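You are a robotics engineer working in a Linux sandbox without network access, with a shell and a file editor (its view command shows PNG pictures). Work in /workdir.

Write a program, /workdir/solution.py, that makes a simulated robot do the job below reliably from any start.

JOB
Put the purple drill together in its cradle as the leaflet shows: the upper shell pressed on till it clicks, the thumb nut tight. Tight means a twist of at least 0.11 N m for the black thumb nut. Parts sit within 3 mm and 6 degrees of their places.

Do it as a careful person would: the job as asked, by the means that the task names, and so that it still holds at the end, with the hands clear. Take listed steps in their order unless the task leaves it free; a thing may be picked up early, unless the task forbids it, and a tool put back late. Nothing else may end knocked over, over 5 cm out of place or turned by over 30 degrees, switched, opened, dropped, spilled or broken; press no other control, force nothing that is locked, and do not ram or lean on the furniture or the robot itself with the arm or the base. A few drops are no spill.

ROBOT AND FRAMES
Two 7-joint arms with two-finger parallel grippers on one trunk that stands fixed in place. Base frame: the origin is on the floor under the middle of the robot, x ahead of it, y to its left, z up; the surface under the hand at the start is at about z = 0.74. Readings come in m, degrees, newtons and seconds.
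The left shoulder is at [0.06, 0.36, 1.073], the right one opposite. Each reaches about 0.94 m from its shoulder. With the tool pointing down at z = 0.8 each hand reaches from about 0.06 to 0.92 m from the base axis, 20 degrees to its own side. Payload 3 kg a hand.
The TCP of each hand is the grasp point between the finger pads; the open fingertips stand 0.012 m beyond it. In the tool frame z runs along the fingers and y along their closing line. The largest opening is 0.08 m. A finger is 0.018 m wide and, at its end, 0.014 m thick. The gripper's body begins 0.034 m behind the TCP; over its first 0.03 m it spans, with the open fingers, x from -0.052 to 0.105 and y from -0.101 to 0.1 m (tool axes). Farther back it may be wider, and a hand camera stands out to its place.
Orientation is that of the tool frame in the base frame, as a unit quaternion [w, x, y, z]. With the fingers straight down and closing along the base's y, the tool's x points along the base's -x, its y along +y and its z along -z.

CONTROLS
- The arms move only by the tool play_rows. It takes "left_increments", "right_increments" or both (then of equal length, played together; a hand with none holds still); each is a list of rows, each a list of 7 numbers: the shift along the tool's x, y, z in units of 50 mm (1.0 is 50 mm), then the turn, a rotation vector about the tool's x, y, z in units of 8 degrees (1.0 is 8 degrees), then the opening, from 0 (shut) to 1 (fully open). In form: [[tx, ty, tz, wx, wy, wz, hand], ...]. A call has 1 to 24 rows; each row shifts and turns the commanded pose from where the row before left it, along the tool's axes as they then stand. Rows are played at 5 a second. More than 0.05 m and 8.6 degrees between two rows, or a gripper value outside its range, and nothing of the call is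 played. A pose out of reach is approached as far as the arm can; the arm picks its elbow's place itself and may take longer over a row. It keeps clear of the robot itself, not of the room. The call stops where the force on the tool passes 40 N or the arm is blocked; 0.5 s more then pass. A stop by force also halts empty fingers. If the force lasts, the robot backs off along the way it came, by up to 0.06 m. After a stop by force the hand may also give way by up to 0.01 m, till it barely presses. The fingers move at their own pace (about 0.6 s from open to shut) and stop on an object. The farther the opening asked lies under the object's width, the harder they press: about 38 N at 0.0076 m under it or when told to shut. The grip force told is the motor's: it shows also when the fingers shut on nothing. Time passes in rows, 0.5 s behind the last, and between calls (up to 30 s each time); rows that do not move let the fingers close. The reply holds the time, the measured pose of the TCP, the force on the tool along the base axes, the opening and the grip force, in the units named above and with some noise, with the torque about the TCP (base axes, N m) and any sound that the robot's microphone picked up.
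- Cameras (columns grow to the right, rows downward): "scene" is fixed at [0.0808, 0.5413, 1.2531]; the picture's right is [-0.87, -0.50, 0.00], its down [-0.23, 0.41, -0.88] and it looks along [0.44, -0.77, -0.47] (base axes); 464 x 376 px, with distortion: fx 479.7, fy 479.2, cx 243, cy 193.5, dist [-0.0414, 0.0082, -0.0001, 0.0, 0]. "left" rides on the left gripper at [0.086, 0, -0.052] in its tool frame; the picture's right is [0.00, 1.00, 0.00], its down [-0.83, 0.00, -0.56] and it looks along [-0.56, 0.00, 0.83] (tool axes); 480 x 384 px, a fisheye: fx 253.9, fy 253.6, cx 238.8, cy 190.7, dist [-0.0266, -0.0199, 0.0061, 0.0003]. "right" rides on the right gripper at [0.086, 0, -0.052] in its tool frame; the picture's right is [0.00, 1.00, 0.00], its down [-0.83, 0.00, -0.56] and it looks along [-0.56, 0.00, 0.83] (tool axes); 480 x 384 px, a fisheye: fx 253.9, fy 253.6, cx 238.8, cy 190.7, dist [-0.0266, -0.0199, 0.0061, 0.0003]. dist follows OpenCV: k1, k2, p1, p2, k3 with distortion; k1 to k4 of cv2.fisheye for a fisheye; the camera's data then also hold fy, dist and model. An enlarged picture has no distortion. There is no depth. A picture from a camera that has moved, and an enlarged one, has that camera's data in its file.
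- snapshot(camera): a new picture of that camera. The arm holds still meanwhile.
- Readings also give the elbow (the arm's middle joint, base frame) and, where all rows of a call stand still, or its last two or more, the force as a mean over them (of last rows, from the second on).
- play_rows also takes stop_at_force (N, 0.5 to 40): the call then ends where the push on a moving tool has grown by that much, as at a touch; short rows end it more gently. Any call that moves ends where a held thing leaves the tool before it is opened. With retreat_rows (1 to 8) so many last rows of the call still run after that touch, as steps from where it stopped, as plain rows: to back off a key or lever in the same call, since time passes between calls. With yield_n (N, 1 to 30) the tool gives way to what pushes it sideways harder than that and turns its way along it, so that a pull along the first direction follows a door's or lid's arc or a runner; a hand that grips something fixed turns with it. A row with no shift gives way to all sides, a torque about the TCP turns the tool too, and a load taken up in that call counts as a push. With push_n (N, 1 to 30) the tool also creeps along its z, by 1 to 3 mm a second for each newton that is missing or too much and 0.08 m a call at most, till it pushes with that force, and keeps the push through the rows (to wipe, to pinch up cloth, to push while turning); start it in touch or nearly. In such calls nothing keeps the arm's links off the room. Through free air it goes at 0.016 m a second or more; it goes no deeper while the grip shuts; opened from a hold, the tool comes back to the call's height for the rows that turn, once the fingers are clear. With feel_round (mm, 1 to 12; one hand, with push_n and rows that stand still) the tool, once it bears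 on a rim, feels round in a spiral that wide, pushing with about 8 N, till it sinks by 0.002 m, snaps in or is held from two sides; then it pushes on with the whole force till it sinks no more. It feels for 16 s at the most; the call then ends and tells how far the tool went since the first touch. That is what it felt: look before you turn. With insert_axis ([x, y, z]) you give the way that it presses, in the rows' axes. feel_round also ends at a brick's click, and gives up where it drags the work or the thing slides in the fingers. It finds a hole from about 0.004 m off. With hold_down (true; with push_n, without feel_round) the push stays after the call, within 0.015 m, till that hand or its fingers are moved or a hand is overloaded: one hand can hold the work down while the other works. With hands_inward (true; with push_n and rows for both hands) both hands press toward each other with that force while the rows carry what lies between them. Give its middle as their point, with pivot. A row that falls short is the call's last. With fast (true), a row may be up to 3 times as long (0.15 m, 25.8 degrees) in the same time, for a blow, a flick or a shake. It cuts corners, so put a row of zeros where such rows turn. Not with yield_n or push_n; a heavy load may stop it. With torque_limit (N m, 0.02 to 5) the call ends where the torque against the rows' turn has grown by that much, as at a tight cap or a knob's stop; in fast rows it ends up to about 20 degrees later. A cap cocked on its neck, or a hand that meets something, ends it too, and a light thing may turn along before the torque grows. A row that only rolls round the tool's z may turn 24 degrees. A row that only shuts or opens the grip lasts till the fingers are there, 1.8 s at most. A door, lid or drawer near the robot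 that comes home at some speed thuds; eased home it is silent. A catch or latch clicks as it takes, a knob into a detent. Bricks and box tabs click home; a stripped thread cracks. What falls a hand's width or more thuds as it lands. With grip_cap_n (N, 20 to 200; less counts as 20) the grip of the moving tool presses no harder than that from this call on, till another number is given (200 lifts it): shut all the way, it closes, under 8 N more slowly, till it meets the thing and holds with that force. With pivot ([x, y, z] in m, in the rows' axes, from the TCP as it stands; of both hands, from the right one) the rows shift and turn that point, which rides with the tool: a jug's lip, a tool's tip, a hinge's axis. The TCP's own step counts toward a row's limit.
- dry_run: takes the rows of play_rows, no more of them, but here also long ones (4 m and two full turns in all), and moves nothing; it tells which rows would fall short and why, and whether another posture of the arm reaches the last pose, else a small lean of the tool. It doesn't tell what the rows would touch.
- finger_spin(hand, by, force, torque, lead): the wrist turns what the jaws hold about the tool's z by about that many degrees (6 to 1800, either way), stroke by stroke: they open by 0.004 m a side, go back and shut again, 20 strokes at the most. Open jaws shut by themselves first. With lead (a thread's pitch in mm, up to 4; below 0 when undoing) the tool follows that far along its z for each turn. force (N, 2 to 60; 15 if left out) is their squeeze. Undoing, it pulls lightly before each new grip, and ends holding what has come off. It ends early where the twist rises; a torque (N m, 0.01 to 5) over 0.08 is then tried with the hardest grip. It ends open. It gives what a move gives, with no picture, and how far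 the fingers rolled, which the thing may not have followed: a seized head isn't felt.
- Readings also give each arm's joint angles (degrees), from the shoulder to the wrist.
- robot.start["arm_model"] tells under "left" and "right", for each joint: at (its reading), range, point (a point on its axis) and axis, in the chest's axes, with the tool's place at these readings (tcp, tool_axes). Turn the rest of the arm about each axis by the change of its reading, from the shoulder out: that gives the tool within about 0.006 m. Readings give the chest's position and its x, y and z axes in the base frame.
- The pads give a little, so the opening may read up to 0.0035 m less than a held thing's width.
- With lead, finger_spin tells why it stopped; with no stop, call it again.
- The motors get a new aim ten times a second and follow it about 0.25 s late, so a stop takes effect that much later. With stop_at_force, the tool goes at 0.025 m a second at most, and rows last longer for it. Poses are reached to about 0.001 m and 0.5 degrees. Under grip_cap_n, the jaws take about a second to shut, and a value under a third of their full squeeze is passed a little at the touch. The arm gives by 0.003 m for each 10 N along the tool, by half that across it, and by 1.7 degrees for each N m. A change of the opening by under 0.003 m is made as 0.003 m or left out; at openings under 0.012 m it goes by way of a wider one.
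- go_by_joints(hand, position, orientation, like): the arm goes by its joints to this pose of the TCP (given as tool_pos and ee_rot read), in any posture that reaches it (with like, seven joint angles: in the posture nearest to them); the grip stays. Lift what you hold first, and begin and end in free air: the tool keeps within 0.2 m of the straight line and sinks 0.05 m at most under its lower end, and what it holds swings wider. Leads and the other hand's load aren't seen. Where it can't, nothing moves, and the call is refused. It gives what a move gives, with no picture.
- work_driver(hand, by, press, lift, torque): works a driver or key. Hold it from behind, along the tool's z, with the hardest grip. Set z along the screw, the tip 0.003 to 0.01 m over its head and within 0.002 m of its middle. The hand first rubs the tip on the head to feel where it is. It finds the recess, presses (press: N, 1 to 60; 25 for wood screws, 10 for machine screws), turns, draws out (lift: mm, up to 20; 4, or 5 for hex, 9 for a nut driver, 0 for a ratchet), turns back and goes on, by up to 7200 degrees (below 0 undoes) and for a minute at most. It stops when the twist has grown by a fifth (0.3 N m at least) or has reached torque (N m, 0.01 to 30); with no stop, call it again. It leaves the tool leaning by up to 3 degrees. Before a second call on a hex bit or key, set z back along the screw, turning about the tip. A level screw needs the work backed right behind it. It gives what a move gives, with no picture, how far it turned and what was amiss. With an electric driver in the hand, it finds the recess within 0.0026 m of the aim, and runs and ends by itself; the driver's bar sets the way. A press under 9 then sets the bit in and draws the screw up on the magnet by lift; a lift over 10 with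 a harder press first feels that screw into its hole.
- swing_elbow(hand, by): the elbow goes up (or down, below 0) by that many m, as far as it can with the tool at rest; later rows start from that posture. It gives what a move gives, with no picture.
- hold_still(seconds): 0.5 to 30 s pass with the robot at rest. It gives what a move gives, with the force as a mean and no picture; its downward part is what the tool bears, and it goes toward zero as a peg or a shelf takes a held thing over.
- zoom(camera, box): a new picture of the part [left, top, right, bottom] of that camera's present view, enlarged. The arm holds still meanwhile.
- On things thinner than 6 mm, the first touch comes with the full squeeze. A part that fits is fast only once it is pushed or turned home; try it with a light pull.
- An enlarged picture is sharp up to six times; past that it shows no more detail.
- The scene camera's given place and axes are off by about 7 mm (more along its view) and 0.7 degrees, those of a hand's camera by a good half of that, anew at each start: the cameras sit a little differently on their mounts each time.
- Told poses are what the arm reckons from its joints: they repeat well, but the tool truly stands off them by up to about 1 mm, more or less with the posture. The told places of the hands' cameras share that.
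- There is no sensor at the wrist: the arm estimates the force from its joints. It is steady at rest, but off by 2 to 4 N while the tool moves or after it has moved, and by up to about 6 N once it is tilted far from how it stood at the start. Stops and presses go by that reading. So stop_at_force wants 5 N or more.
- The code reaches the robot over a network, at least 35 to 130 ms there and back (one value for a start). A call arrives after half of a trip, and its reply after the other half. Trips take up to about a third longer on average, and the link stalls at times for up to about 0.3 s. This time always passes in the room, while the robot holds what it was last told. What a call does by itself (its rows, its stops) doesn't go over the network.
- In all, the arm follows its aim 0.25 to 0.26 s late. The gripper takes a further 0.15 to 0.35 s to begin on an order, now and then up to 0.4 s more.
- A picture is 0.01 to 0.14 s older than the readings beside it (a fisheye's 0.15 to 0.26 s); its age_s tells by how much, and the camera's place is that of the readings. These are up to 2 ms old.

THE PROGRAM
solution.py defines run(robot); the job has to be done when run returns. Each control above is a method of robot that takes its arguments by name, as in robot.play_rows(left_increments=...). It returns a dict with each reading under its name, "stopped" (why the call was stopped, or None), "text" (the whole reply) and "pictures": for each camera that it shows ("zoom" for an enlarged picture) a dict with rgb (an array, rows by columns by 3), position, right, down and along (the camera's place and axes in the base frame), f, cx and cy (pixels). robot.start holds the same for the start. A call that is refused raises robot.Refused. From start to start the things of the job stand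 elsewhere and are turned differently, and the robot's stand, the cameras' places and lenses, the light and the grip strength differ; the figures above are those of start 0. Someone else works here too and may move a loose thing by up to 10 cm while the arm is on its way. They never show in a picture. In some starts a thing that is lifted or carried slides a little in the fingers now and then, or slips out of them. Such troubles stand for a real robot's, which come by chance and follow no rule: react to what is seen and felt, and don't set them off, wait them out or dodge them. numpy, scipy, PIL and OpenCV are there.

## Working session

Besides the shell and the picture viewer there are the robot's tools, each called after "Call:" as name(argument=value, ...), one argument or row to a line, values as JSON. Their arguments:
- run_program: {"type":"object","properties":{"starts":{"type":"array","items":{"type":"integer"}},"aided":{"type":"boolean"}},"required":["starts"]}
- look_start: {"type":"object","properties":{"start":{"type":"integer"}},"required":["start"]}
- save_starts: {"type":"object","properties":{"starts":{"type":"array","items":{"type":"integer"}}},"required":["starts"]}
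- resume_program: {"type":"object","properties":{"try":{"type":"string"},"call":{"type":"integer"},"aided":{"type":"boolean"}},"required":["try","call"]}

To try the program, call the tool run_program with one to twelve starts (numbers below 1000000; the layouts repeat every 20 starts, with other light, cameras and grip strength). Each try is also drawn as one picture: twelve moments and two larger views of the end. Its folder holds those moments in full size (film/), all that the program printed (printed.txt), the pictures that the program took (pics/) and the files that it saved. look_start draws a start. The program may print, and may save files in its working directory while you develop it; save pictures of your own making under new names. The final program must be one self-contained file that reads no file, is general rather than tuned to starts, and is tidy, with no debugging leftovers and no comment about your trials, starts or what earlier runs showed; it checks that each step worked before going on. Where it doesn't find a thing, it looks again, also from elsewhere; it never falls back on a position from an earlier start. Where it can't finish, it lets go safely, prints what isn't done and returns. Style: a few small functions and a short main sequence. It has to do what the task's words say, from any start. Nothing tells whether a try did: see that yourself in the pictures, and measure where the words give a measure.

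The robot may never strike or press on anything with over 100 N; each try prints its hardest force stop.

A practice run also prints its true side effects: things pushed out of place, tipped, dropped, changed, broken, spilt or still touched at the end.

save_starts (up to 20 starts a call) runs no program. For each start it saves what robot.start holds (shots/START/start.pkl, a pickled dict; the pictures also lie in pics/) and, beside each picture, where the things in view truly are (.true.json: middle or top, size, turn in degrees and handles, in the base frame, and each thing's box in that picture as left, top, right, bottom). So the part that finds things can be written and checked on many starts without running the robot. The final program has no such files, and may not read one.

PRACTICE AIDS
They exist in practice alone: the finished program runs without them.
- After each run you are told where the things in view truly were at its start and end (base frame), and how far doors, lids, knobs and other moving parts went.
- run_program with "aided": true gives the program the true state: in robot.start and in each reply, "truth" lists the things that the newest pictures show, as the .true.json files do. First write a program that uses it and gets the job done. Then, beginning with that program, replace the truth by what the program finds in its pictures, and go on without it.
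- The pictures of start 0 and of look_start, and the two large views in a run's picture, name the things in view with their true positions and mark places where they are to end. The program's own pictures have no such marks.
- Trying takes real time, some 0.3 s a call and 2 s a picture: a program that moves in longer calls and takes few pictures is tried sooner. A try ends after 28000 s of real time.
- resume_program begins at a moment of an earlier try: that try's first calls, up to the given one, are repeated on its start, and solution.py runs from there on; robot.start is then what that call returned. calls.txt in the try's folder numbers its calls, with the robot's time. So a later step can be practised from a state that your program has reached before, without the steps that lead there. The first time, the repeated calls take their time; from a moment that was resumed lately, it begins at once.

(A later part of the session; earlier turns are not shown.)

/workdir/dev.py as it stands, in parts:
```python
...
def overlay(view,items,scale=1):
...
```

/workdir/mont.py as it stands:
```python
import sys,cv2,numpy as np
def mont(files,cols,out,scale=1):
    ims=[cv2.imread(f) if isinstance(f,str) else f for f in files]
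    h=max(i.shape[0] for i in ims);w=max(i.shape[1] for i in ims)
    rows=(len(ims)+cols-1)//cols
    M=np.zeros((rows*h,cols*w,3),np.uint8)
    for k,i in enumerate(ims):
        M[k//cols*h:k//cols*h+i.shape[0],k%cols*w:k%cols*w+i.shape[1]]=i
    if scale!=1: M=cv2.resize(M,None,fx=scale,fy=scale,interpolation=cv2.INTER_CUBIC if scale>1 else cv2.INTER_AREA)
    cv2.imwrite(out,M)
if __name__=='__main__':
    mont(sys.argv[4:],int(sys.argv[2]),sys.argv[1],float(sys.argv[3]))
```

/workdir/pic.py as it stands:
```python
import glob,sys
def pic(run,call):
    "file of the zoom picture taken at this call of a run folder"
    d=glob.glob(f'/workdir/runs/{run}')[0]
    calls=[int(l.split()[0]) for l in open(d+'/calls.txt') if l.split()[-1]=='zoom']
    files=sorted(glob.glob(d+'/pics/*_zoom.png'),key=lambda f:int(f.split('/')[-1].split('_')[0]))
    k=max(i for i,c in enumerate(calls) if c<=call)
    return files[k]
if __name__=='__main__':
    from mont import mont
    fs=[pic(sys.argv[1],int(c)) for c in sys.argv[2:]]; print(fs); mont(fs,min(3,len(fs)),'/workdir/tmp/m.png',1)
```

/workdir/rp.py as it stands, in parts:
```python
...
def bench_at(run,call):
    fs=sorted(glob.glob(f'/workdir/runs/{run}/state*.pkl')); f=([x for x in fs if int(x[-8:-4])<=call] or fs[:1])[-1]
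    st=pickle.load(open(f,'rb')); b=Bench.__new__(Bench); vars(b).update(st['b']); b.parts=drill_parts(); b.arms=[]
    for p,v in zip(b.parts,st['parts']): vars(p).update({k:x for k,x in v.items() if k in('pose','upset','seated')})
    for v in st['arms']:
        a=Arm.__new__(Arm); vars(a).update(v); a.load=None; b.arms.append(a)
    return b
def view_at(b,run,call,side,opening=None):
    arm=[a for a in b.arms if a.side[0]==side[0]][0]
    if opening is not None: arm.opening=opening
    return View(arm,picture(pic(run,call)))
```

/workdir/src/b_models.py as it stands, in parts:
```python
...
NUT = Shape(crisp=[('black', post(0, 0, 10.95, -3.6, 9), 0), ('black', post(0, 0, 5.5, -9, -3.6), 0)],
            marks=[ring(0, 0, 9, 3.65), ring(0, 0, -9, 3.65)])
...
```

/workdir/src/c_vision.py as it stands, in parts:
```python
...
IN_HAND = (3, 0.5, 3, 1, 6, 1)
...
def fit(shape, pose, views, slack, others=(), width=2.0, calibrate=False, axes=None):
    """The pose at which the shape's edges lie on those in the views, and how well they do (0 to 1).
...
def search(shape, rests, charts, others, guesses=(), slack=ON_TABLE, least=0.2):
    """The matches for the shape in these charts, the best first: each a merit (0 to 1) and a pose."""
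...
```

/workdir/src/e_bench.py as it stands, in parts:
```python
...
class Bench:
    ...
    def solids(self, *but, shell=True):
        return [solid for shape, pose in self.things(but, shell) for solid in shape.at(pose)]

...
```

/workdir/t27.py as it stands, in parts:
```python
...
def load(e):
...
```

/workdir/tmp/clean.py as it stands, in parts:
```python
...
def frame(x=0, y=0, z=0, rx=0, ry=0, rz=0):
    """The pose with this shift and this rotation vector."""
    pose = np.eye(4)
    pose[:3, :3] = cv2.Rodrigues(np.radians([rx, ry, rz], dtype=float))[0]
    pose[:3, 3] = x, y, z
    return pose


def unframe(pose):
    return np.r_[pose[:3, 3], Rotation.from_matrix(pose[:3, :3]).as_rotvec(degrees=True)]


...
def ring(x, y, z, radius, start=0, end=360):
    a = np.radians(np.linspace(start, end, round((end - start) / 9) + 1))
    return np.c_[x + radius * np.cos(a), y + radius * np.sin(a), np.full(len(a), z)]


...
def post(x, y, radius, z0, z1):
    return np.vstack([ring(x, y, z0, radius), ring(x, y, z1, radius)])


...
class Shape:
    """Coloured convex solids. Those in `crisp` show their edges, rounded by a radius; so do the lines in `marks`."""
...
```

View /workdir/tmp/m.png

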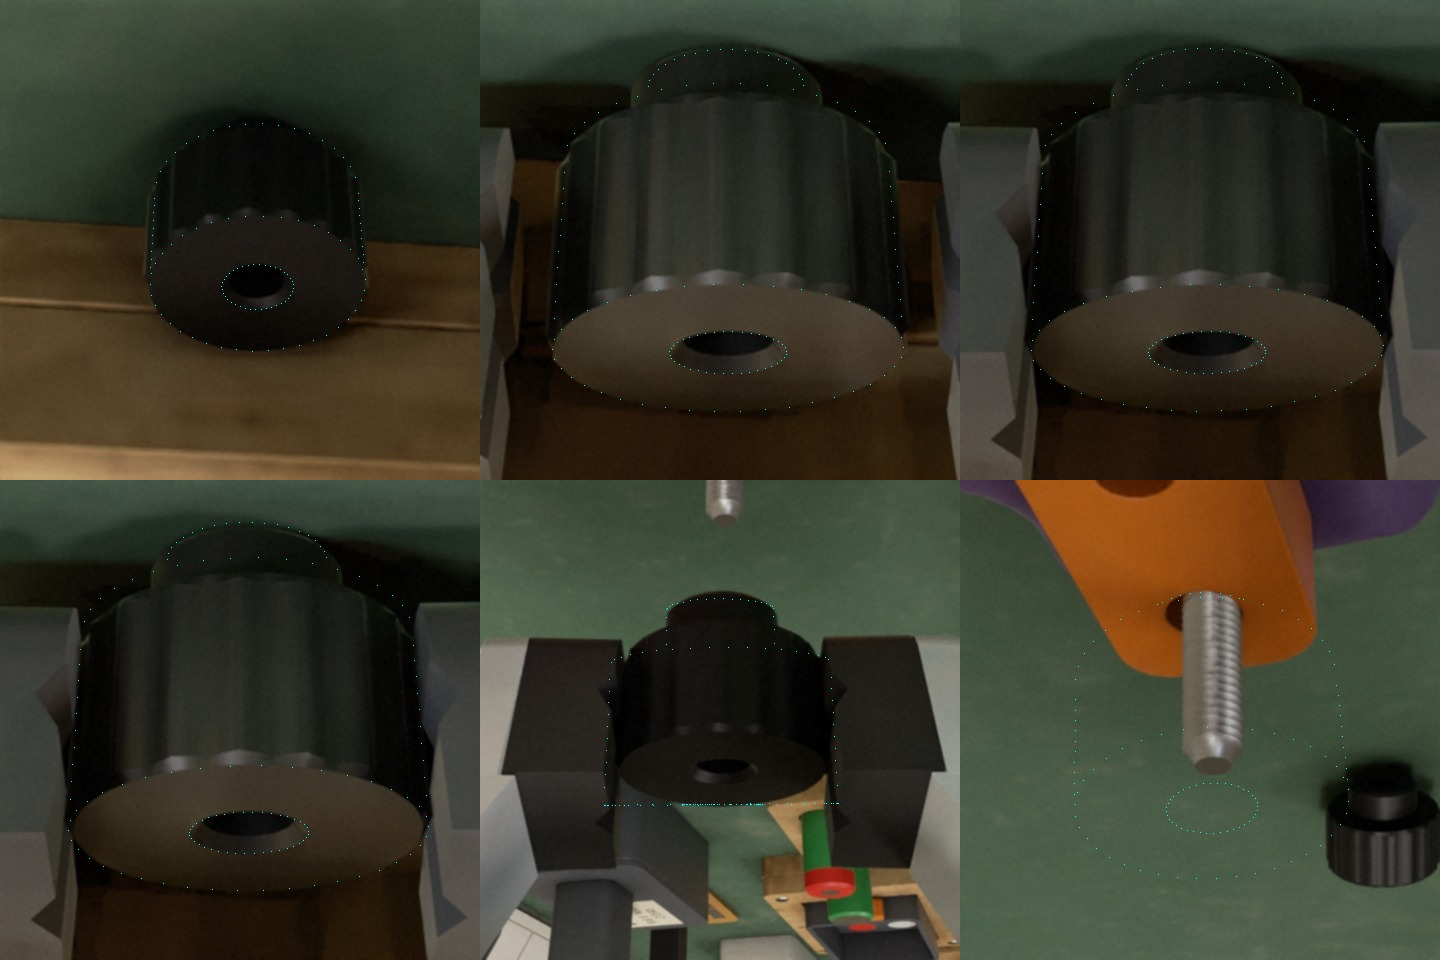

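View /workdir/tmp/m2.png

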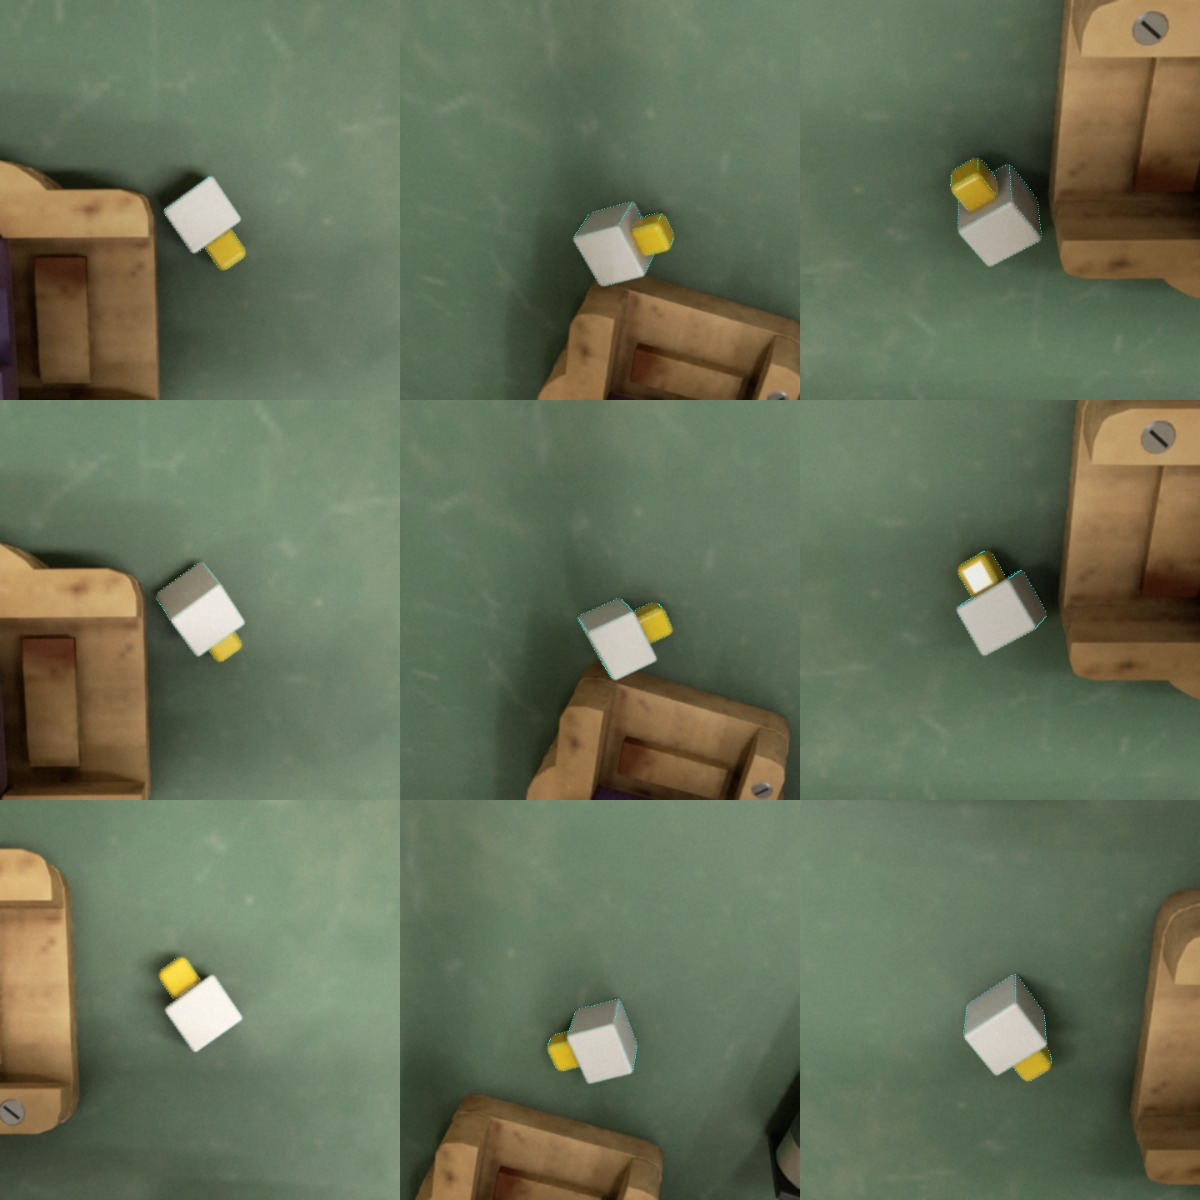

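```bash
cd /workdir && cat rp.py sub.py; grep -h "SLID" runs/0[23][0-9]*/log.txt | sed 's/^ *//' | awk '{$1="";$2="";print}' | sed 's/  */ /g' | cut -c1-150 | tail -45
```

```text
"offline replay helpers"
from dev import *
import __main__, glob, json
from pic import pic
class _R: pass
def bench_at(run,call):
    fs=sorted(glob.glob(f'/workdir/runs/{run}/state*.pkl')); f=([x for x in fs if int(x[-8:-4])<=call] or fs[:1])[-1]
    st=pickle.load(open(f,'rb')); b=Bench.__new__(Bench); vars(b).update(st['b']); b.parts=drill_parts(); b.arms=[]
    for p,v in zip(b.parts,st['parts']): vars(p).update({k:x for k,x in v.items() if k in('pose','upset','seated')})
    for v in st['arms']:
        a=Arm.__new__(Arm); vars(a).update(v); a.load=None; b.arms.append(a)
    return b
def view_at(b,run,call,side,opening=None):
    arm=[a for a in b.arms if a.side[0]==side[0]][0]
    if opening is not None: arm.opening=opening
    return View(arm,picture(pic(run,call)))
def sub(f,a,b):
    f='/workdir/src/'+[x for x in __import__('os').listdir('/workdir/src') if x.startswith(f)][0]
    s=open(f).read(); assert s.count(a)==1,(f,a,s.count(a)); open(f,'w').write(s.replace(a,b))
def between(f,a,b,new):
    f='/workdir/src/'+[x for x in __import__('os').listdir('/workdir/src') if x.startswith(f)][0]
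    s=open(f).read(); i=s.index(a); j=s.index(b,i) if b else len(s); open(f,'w').write(s[:i]+new+s[j:])
 SLIDER moved [-0.1 -0.5 0. 0.1 -0. -0.4] merit 0.58
 SLIDER moved [-0. -0.1 -0.3 1.8 0. 0.1] merit 0.57
 SLIDER_IN_STAND [(0.54, array([522. , -19.4, -89. ])), (0.53, array([522. , -19.4, 90.8])), (0.53, array([522.3, -19.6, 90.5]))]
 SLIDER_IN_STAND [(0.7, array([522.2, -19.3, -89.2])), (0.7, array([522.2, -19.3, 90.8])), (0.7, array([522.2, -19.3, -89.2]))]
 SLIDER moved [ 0.1 0. -0.1 0.3 0.1 -0.4] merit 0.63
 SLIDER moved [-0.4 -0.2 0. 0. 0.1 0.5] merit 0.55
 SLIDER moved [-0. -0.3 -0.5 2. 0.8 0.3] merit 0.56
 SLIDER_IN_STAND [(0.56, array([458.8, -85.6, 108.7])), (0.56, array([458.8, -85.6, -71.1])), (0.44, array([455. , -85.6, -71.2]))]
 SLIDER_IN_STAND [(0.6, array([457. , -87.4, 109.2])), (0.6, array([457. , -87.4, -70.8])), (0.59, array([456.9, -87.4, 109.2]))]
 SLIDER moved [-0.2 0.1 -0.2 -0.1 -0.1 -0.3] merit 0.58
 SLIDER moved [-0.3 0. 0. -0.1 -0. 0.3] merit 0.50
 SLIDER moved [-0. -0.3 -0.1 -1.3 -0. 0.1] merit 0.52
 SLIDER_IN_STAND [(0.48, array([ 481.4, -163.4, 100.7])), (0.48, array([ 481.4, -163.4, -79.2])), (0.4, array([ 480.9, -163.6, -80.1]))]
 SLIDER_IN_STAND [(0.61, array([ 481.3, -163.9, 100.5])), (0.61, array([ 481.3, -163.9, -79.5])), (0.61, array([ 481.3, -163.9, 100.4]))]
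 SLIDER moved [-0.2 -0.1 0.1 -0.1 -0.1 0. ] merit 0.56
 SLIDER moved [-0.4 -0. 0. -0.1 -0. 0.6] merit 0.44
 SLIDER moved [ 0. -0.1 -0.9 -6. 0. -0.1] merit 0.56
 SLIDER_IN_STAND [(0.49, array([565.1, -87. , -63.9])), (0.48, array([565.1, -87. , 116.2])), (0.47, array([564.4, -87.2, 116.4]))]
 SLIDER_IN_STAND [(0.64, array([564.7, -87. , -63.9])), (0.64, array([564.7, -87. , 116.1])), (0.64, array([564.7, -87. , -63.9]))]
 SLIDER moved [ 0.1 0.1 0.6 0. -0.1 -0.1] merit 0.61
 SLIDER moved [ 0.4 -0.1 -0. 0. 0. 0.3] merit 0.50
 SLIDER moved [-0.1 -0.3 -0.8 0.5 0.3 -0. ] merit 0.50
 SLID [-0.2 0.1 0.2 0.1 2.3 -0.4] upper shell shift 2.2 [0.83, 0.83, 0.83, 0.62, 0.83, 0.83, 0.83] op 43.0 ratio 1.01
 SLID [ 5.2 -0.2 -6.7 0. 16.5 -0.1] thumb nut shift 3.67 [0.49, 0.52, 0.44, 0.36, 0.37, 0.39, 0.43] op 22.1 ratio 0.97
 SLIDER_IN_STAND [(0.4, array([ 641.2, -103.7, -83. ])), (0.4, array([ 641.2, -103.7, 96.8])), (0.37, array([ 643.6, -104.1, -83. ]))]
 SLIDER_IN_STAND [(0.59, array([ 642.2, -104. , 96.6])), (0.59, array([ 642.2, -104. , -83.4])), (0.59, array([ 642.2, -104. , 96.6]))]
 SLIDER moved [-0. 0.1 -0.3 -0.2 -0.1 -0.1] merit 0.64
 SLIDER moved [ 0.3 0.2 0.1 -0.2 -0. 1. ] merit 0.50
 SLIDER moved [ 0. -0.3 -0.3 -3.2 -0.2 0. ] merit 0.56
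 SLIDER_IN_STAND [(0.47, array([ 509. , -155.9, 109.1])), (0.47, array([ 509. , -155.9, -71.1])), (0.44, array([ 507.8, -155.2, 108.1]))]
 SLIDER_IN_STAND [(0.63, array([ 509. , -156.4, -71.1])), (0.63, array([ 509. , -156.4, 108.9])), (0.63, array([ 509. , -156.4, -71.1]))]
 SLIDER moved [ 0. -0.3 -0.5 0.1 0. -0.2] merit 0.65
 SLIDER moved [-0.1 0.1 0. -0. 0. 0.1] merit 0.59
 SLIDER moved [-0. 0. 0. 0. 0.2 -0.1] merit 0.58
 SLIDER_IN_STAND [(0.48, array([581.3, -77.8, -86.2])), (0.48, array([581.3, -77.8, 93.6])), (0.46, array([583.7, -78. , -85.6]))]
 SLIDER_IN_STAND [(0.62, array([582.6, -78.4, 93.9])), (0.62, array([582.6, -78.4, 93.9])), (0.62, array([582.6, -78.4, -86.1]))]
 SLIDER moved [ 0.1 0.1 -0.1 -0.2 -0.1 -0.3] merit 0.61
 SLIDER moved [-0.5 -0.2 0. -0.1 -0. 0.5] merit 0.50
 SLIDER moved [ 0. 0. -0.3 -2.8 -0.2 0.1] merit 0.53
 SLIDER_IN_STAND [(0.5, array([509.4, -58.8, 68.7])), (0.5, array([ 509.4, -58.8, -111.4])), (0.45, array([509.9, -58.4, 68. ]))]
 SLID [ 0.3 -0.1 5.6 -0.5 -1.7 -0.2] trigger switch shift 5.03 [0.26, 0.75, 0.76, 0.62, 0.57, 0.62, 0.57] op 30.9 ratio 1.01
 SLIDER_IN_STAND [(0.66, array([ 509.3, -58.6, -112. ])), (0.65, array([509.3, -58.5, 68. ])), (0.65, array([ 509.3, -58.5, -112. ]))]
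 SLIDER moved [-0. 0.1 -0. 0.3 -0.1 -0.2] merit 0.62
 SLIDER moved [ 0.2 -0.2 -0. -0. 0.1 -0.5] merit 0.53
 SLIDER moved [-0.1 -1.1 -1. 2.1 0.7 -0.1] merit 0.60
```

```bash
cd /workdir && grep -h " SLID " runs/0[23][0-9]*/log.txt | python -c "
import sys,re
for l in sys.stdin:
    m=re.search(r'\] ([a-z ]+) shift ([\d.]+) \[([\d., ]+)\].*ratio ([\d.]+)',l)
    if m:
        v=eval(m.group(3)); d=max(v)-v[0]
        if d>0.015: print(m.group(1),m.group(2),'first',v[0],'best',max(v),'ratio',m.group(4))
"; cat dev.py | head -30
cat > t50.py <<'E'
from rp import *
import re
sets=[]
for d in sorted(glob.glob('/workdir/runs/03[34]_*'))[::2]:
    run=d.split('/')[-1]; L=open(d+'/log.txt').read().split('\n')
    i=max(k for k,l in enumerate(L) if 'spot thumb nut [' in l)
    pose=frame(*map(float,re.search(r'\[(.*?)\]',L[i]).group(1).split()))
    c0=int(re.search(r'#(\d+)',L[i-1]).group(1))
    side=next(l.split()[1] for l in L[i:] if l.strip().startswith('plan'))
    c1=next(int(re.search(r'#(\d+)',l).group(1)) for l in L[i:] if re.search(r'sight\d',l))
    c2=next(int(re.search(r'#(\d+)',l).group(1)) for l in L[i:] if re.search(r'fit\d+ NUT',l))
    b=bench_at(run,c1)
    vs=[view_at(b,run,c,side,34) for c in (c1,c2)]
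    pose,m=fit(NUT,pose,vs,(3,3,1,.3,.3,2),(),1.5)
    print(run,side,c1,c2,round(m,2)); sets.append((pose,vs))
pickle.dump([(p,vs) for p,vs in sets],open('tmp/nutviews.pkl','wb'))
ims=[cv2.resize(np.uint8(np.clip((vs[1].image/255)**0.6*255,0,255))[:,:,::-1],(400,400)) for p,vs in sets]
from mont import mont
mont(ims,4,'tmp/m.png',1)
E
OMP_NUM_THREADS=1 python t50.py
```

```text
upper shell 2.88 first 0.43 best 0.85 ratio 1.0
thumb nut 3.53 first 0.48 best 0.51 ratio 0.88
direction slider 2.91 first 0.45 best 0.63 ratio 1.07
speed board 4.05 first 0.39 best 0.49 ratio 1.22
speed board 3.22 first 0.51 best 0.53 ratio 1.14
speed board 1.29 first 0.78 best 0.81 ratio 1.05
upper shell 2.27 first 0.66 best 0.74 ratio 1.7
gearbox 33.24 first 0.14 best 0.7 ratio 1.23
upper shell 2.67 first 0.48 best 0.85 ratio 0.98
thumb nut 1.28 first 0.48 best 0.55 ratio 1.05
upper shell 1.3 first 0.54 best 0.78 ratio 1.37
motor 6.57 first 0.19 best 0.67 ratio 1.05
direction slider 4.4 first 0.43 best 0.68 ratio 1.16
gearbox 8.32 first 0.16 best 0.48 ratio 0.78
motor 2.31 first 0.4 best 0.63 ratio 0.96
upper shell 1.88 first 0.73 best 0.83 ratio 1.31
trigger switch 1.79 first 0.73 best 0.75 ratio 0.98
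speed board 2.16 first 0.51 best 0.84 ratio 0.99
gearbox 2.84 first 0.33 best 0.66 ratio 1.18
direction slider 1.82 first 0.5 best 0.59 ratio 1.13
upper shell 3.2 first 0.42 best 0.81 ratio 1.08
speed board 2.78 first 0.71 best 0.83 ratio 1.07
upper shell 2.45 first 0.44 best 0.89 ratio 0.98
direction slider 3.0 first 0.53 best 0.6 ratio 1.1
upper shell 2.94 first 0.44 best 0.76 ratio 0.97
direction slider 1.95 first 0.48 best 0.57 ratio 1.04
bit holder 2.16 first 0.5 best 0.83 ratio 1.03
upper shell 3.35 first 0.4 best 0.82 ratio 1.02
trigger switch 1.81 first 0.72 best 0.76 ratio 1.06
thumb nut 3.67 first 0.49 best 0.52 ratio 0.97
trigger switch 5.03 first 0.26 best 0.76 ratio 1.01
import glob,pickle,cv2,numpy as np,time
from mont import mont
for f in sorted(glob.glob('/workdir/src/[a-e]_*.py')): exec(compile(open(f).read(),f,'exec'))
class FakeArm:
    blinds=Arm.blinds
    def __init__(s,side='right'):
        s.side=side; s.height_error=0; s.camera_error=np.eye(4); s.opening=80; s.mat=None
        M=np.eye(4); a=np.array([-.562,0,.827]); a/=norm(a); r=np.array([0,1.,0]); M[:3,:3]=np.array([r,np.cross(a,r),a]).T; M[:3,3]=86.3,0,-52; s.mount=M
NAMES={'drill gearbox':(GEARBOX,(0,0,22)),'drill motor':(MOTOR,(0,0,18)),'trigger switch':(TRIGGER,(-14,0,12)),'direction slider':(SLIDER_IN_STAND,(0,0,29)),'speed control board':(BOARD,(0,0,11)),'work light':(LIGHT,(-5,0,10)),'contact block':(CONTACTS,(0,7.5,11)),'upper drill shell':(UPPER_SHELL,(0,0,0)),'bit holder':(HOLDER,(0,0,6)),'black thumb nut':(NUT,(0,0,9)),'lower drill shell':(LOWER_SHELL,(0,0,38)),'slider stand':(STAND,(0,0,29))}
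def tpose(t):
    sh,o=NAMES[t['name']]
    return frame(1000*t['centre'][0],1000*t['centre'][1],740,rz=t['yaw'])@frame(*o)
def overlay(view,items,scale=1):
    im=np.clip(view.image,0,255).astype(np.uint8)[:,:,::-1].copy()
    if scale!=1: im=cv2.resize(im,None,fx=scale,fy=scale,interpolation=cv2.INTER_CUBIC)
    for sh,p in items:
        P,_=sh.edges_from(moved(inv(p),view.pose[:3,3]))
        for u in (view.pixels(moved(p,P))+.5)*scale-.5:
            u=np.round(u).astype(int)
            if (u>=0).all() and u[0]<im.shape[1] and u[1]<im.shape[0]: im[u[1],u[0]]=(255,255,0)
    return im
def survey(s,D=[]):
    if not D: D.append(pickle.load(open('/workdir/tmp/survey.pkl','rb')))
    out,T=D[0][s]; A={k:FakeArm(k) for k in('left','right')}
    if s==13: T['lower drill shell']=dict(name='lower drill shell',centre=[.621,-.103,.79],yaw=-90)
    return [View(A[k],p) for k,p,xy in out],{k:tpose(t) for k,t in T.items() if k in NAMES}
import json
def picture(f):
    j=json.load(open(f[:-4]+'.json')); j=j.get('camera',j) if isinstance(j.get('camera'),dict) else j
    p=dict(j); p['rgb']=cv2.imread(f)[:,:,::-1]
033_start101 right 655 662 0.65
033_start105 right 611 618 0.45
033_start111 right 801 811 0.59
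033_start113 right 736 743 0.56
033_start116 right 641 648 0.63
033_start118 right 660 667 0.58
034_start120 right 692 700 0.55
034_start123 right 597 609 0.58
034_start127 right 656 662 0.63
034_start130 right 642 647 0.55
034_start135 right 705 710 0.54
034_start138 right 643 652 0.46
```

View /workdir/tmp/m.png

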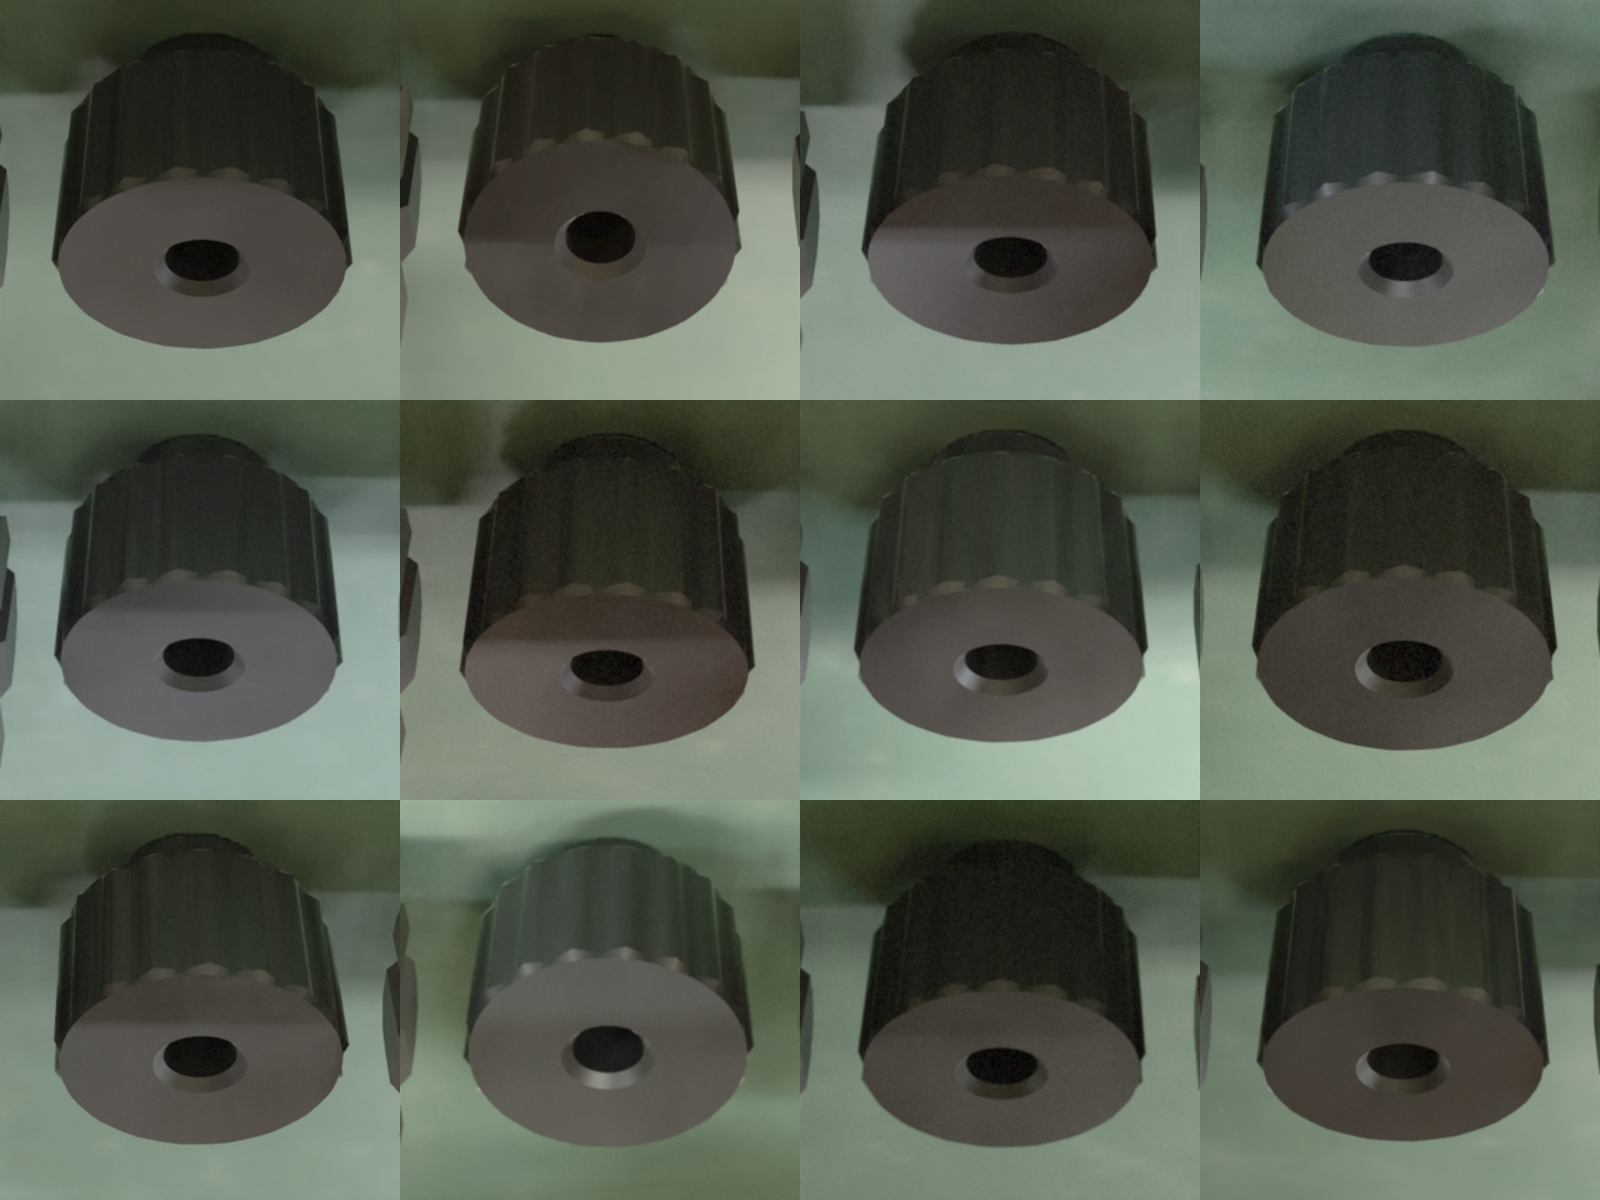

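```bash
cd /workdir && cat > t51.py <<'E'
from rp import *
import re
sets=[]
for d in sorted(glob.glob('/workdir/runs/03[34]_*')):
    run=d.split('/')[-1]; L=open(d+'/log.txt').read().split('\n')
    for i in [k for k,l in enumerate(L) if 'spot thumb nut [' in l][1:]:
        if not L[i+1].strip().startswith('plan') or ' seat ' not in L[i+1]: continue
        pose=frame(*map(float,re.search(r'\[(.*?)\]',L[i]).group(1).split())); side=L[i+1].split()[1]
        num=lambda p:[int(re.search(r'#(\d+)',l).group(1)) for l in L[i:] if re.search(p,l)]
        c1=num(r'sight\d')[0]; c2,c3=num(r'fit\d+ NUT')[:2]; c4=num(r'hold\d')[0]
        b=bench_at(run,c1)
        vs=[view_at(b,run,c,side,o) for c,o in ((c1,34),(c2,34),(c3,22),(c4,22))]
        for v in vs: v.image=v.image.astype(np.float16)
        sets.append((run,pose,vs,b.solids(b.parts[-1])))
print(len(sets)); pickle.dump(sets,open('tmp/nutviews.pkl','wb'))
ims=[cv2.resize(np.uint8(np.clip((vs[3].image.astype(float)/255)**0.6*255,0,255))[:,:,::-1],(260,260)) for r,p,vs,o in sets[:24]]
mont(ims,6,'tmp/m.png',1)
E
OMP_NUM_THREADS=1 python t51.py
```

```text
25
```

View /workdir/tmp/m.png

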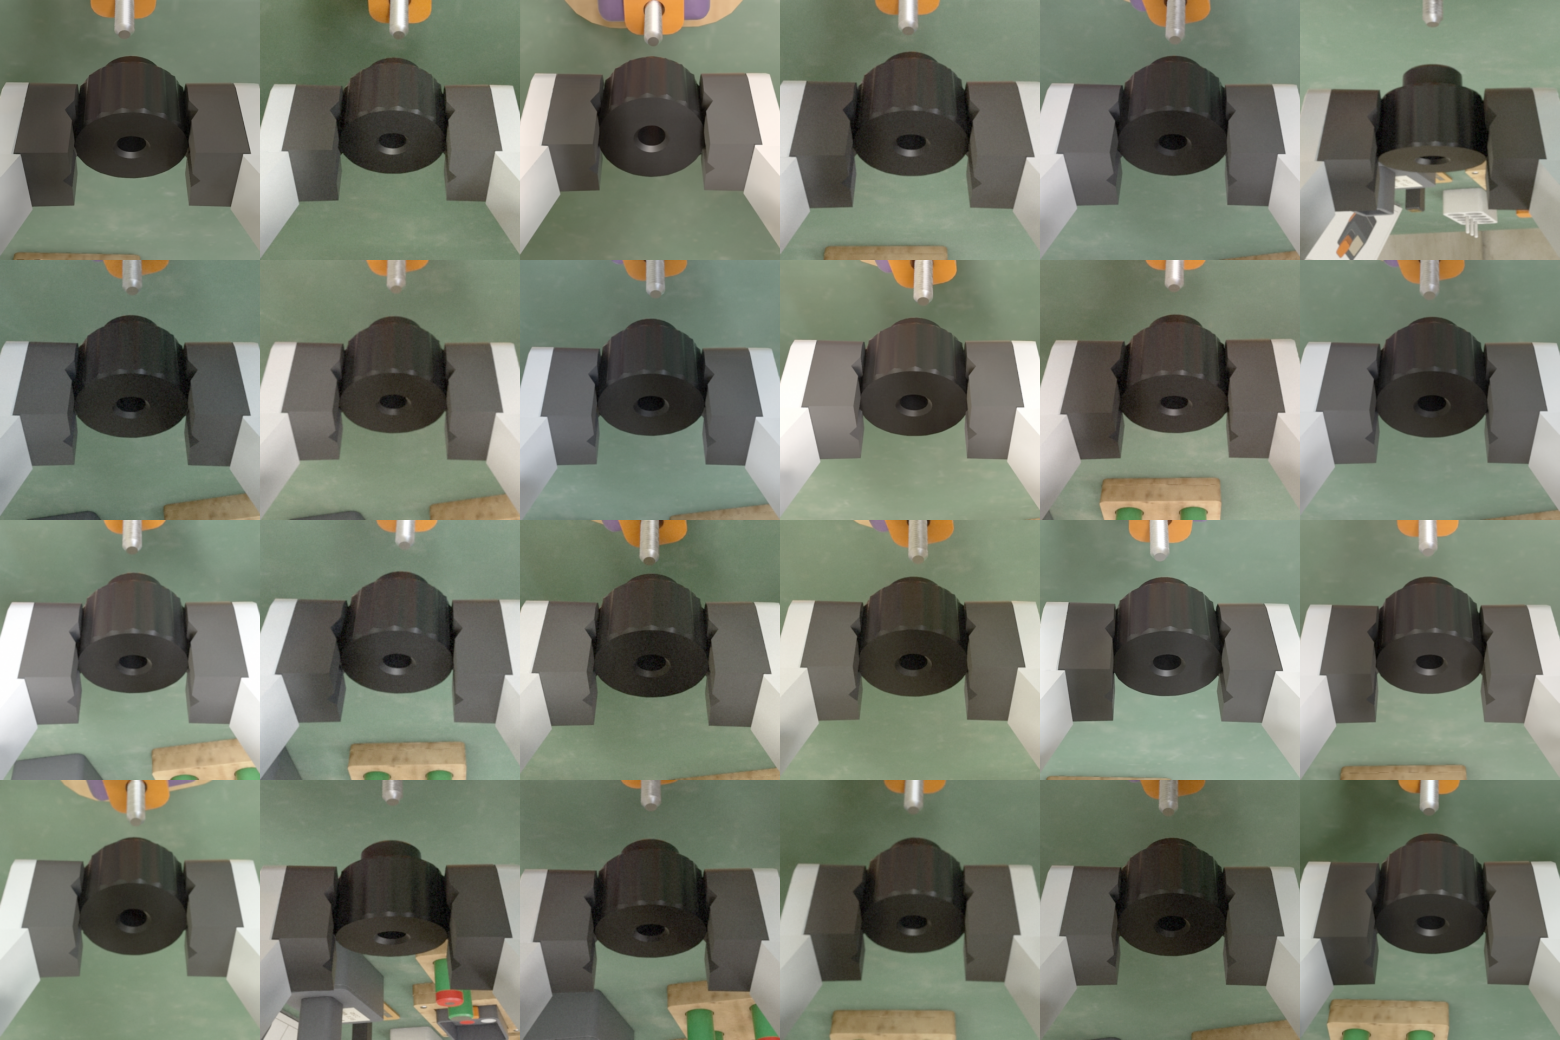

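```bash
cd /workdir && cat > t52.py <<'E'
from rp import *
sets=pickle.load(open('tmp/nutviews.pkl','rb'))
for s in sets:
    for v in s[2]: v.image=v.image.astype(np.float32)
def model(R=10.95,Rt=10.95,ch=0.6,zb=-3.6,rb=5.5,rc=3.65,ri=0,zi=8.2):
    body=post(0,0,R,zb,9) if Rt==R else np.vstack([post(0,0,R,zb,9-ch),ring(0,0,9,Rt)])
    return Shape(crisp=[('black',body,0),('black',post(0,0,rb,-9,zb),0)],marks=[ring(0,0,9,rc),ring(0,0,-9,rc)]+([ring(0,0,9.0,ri)] if ri else []))
def score(N,ss):
    out=[]
    for run,pose,vs,others in ss:
        p,m=fit(N,pose,vs[:2],(3,3,1,.3,.3,2),(),1.5)
        p2=fit(N,p,[vs[2]],(1.5,1.5,.1,.3,.3,2),(),1.2)[0]
        s,pl=fit(N,p2,[vs[2]],IN_HAND,(),0.5,axes=vs[2].tool)
        h,mh=fit(N,vs[3].tool@inv(vs[2].tool)@s,[vs[3]],IN_HAND,(),0.8,axes=vs[3].tool)
        d=unframe(inv(inv(vs[2].tool)@p2)@(inv(vs[3].tool)@h))
        out.append((m,pl,mh,p[2,3]-pose[2,3],norm(d[:3]),norm(d[3:5])))
    return np.mean(out,0)
if __name__=='__main__':
    P=dict(R=10.95,Rt=10.95,zb=-3.6,rb=5.5,rc=3.65)
    ss=sets[::2]+[sets[5],sets[19]]
    best=score(model(**P),ss); print(best.round(3))
    for rnd in range(3):
        for k,st in dict(zb=.4,rb=.3,R=.15,rc=.1).items():
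            for sg in (1,-1):
                while True:
                    Q=dict(P); Q[k]=round(Q[k]+sg*st/(1+rnd),3); Q['Rt']=Q['R']
                    s=score(model(**Q),ss)
                    if s[:3].sum()>best[:3].sum(): P,best=Q,s
                    else: break
        print(P,best.round(3),flush=True)
    N=model(**P); ims=[]
    for run,pose,vs,others in [sets[i] for i in (0,2,5,19)]:
        p,m=fit(N,pose,vs[:2],(3,3,1,.3,.3,2),(),1.5)
        v=vs[1]; v.image=(v.image/255)**0.6*255; ims.append(overlay(v,[(N,p)],1.6))
    mont(ims,2,'tmp/m.png',1)
E
time OMP_NUM_THREADS=1 python t52.py
```

```text
[0.562 0.565 0.52  0.216 1.526 0.71 ]
{'R': 11.1, 'Rt': 11.1, 'zb': -2.8, 'rb': 6.1, 'rc': 3.65} [0.603 0.614 0.592 0.226 0.367 0.214]
{'R': 11.175, 'Rt': 11.175, 'zb': -2.8, 'rb': 6.25, 'rc': 3.7} [0.607 0.612 0.599 0.15  0.435 0.238]
{'R': 11.225, 'Rt': 11.225, 'zb': -2.8, 'rb': 6.25, 'rc': 3.7} [0.603 0.612 0.604 0.101 0.47  0.236]
real	0m46.029s
user	0m45.816s
sys	0m0.188s
```

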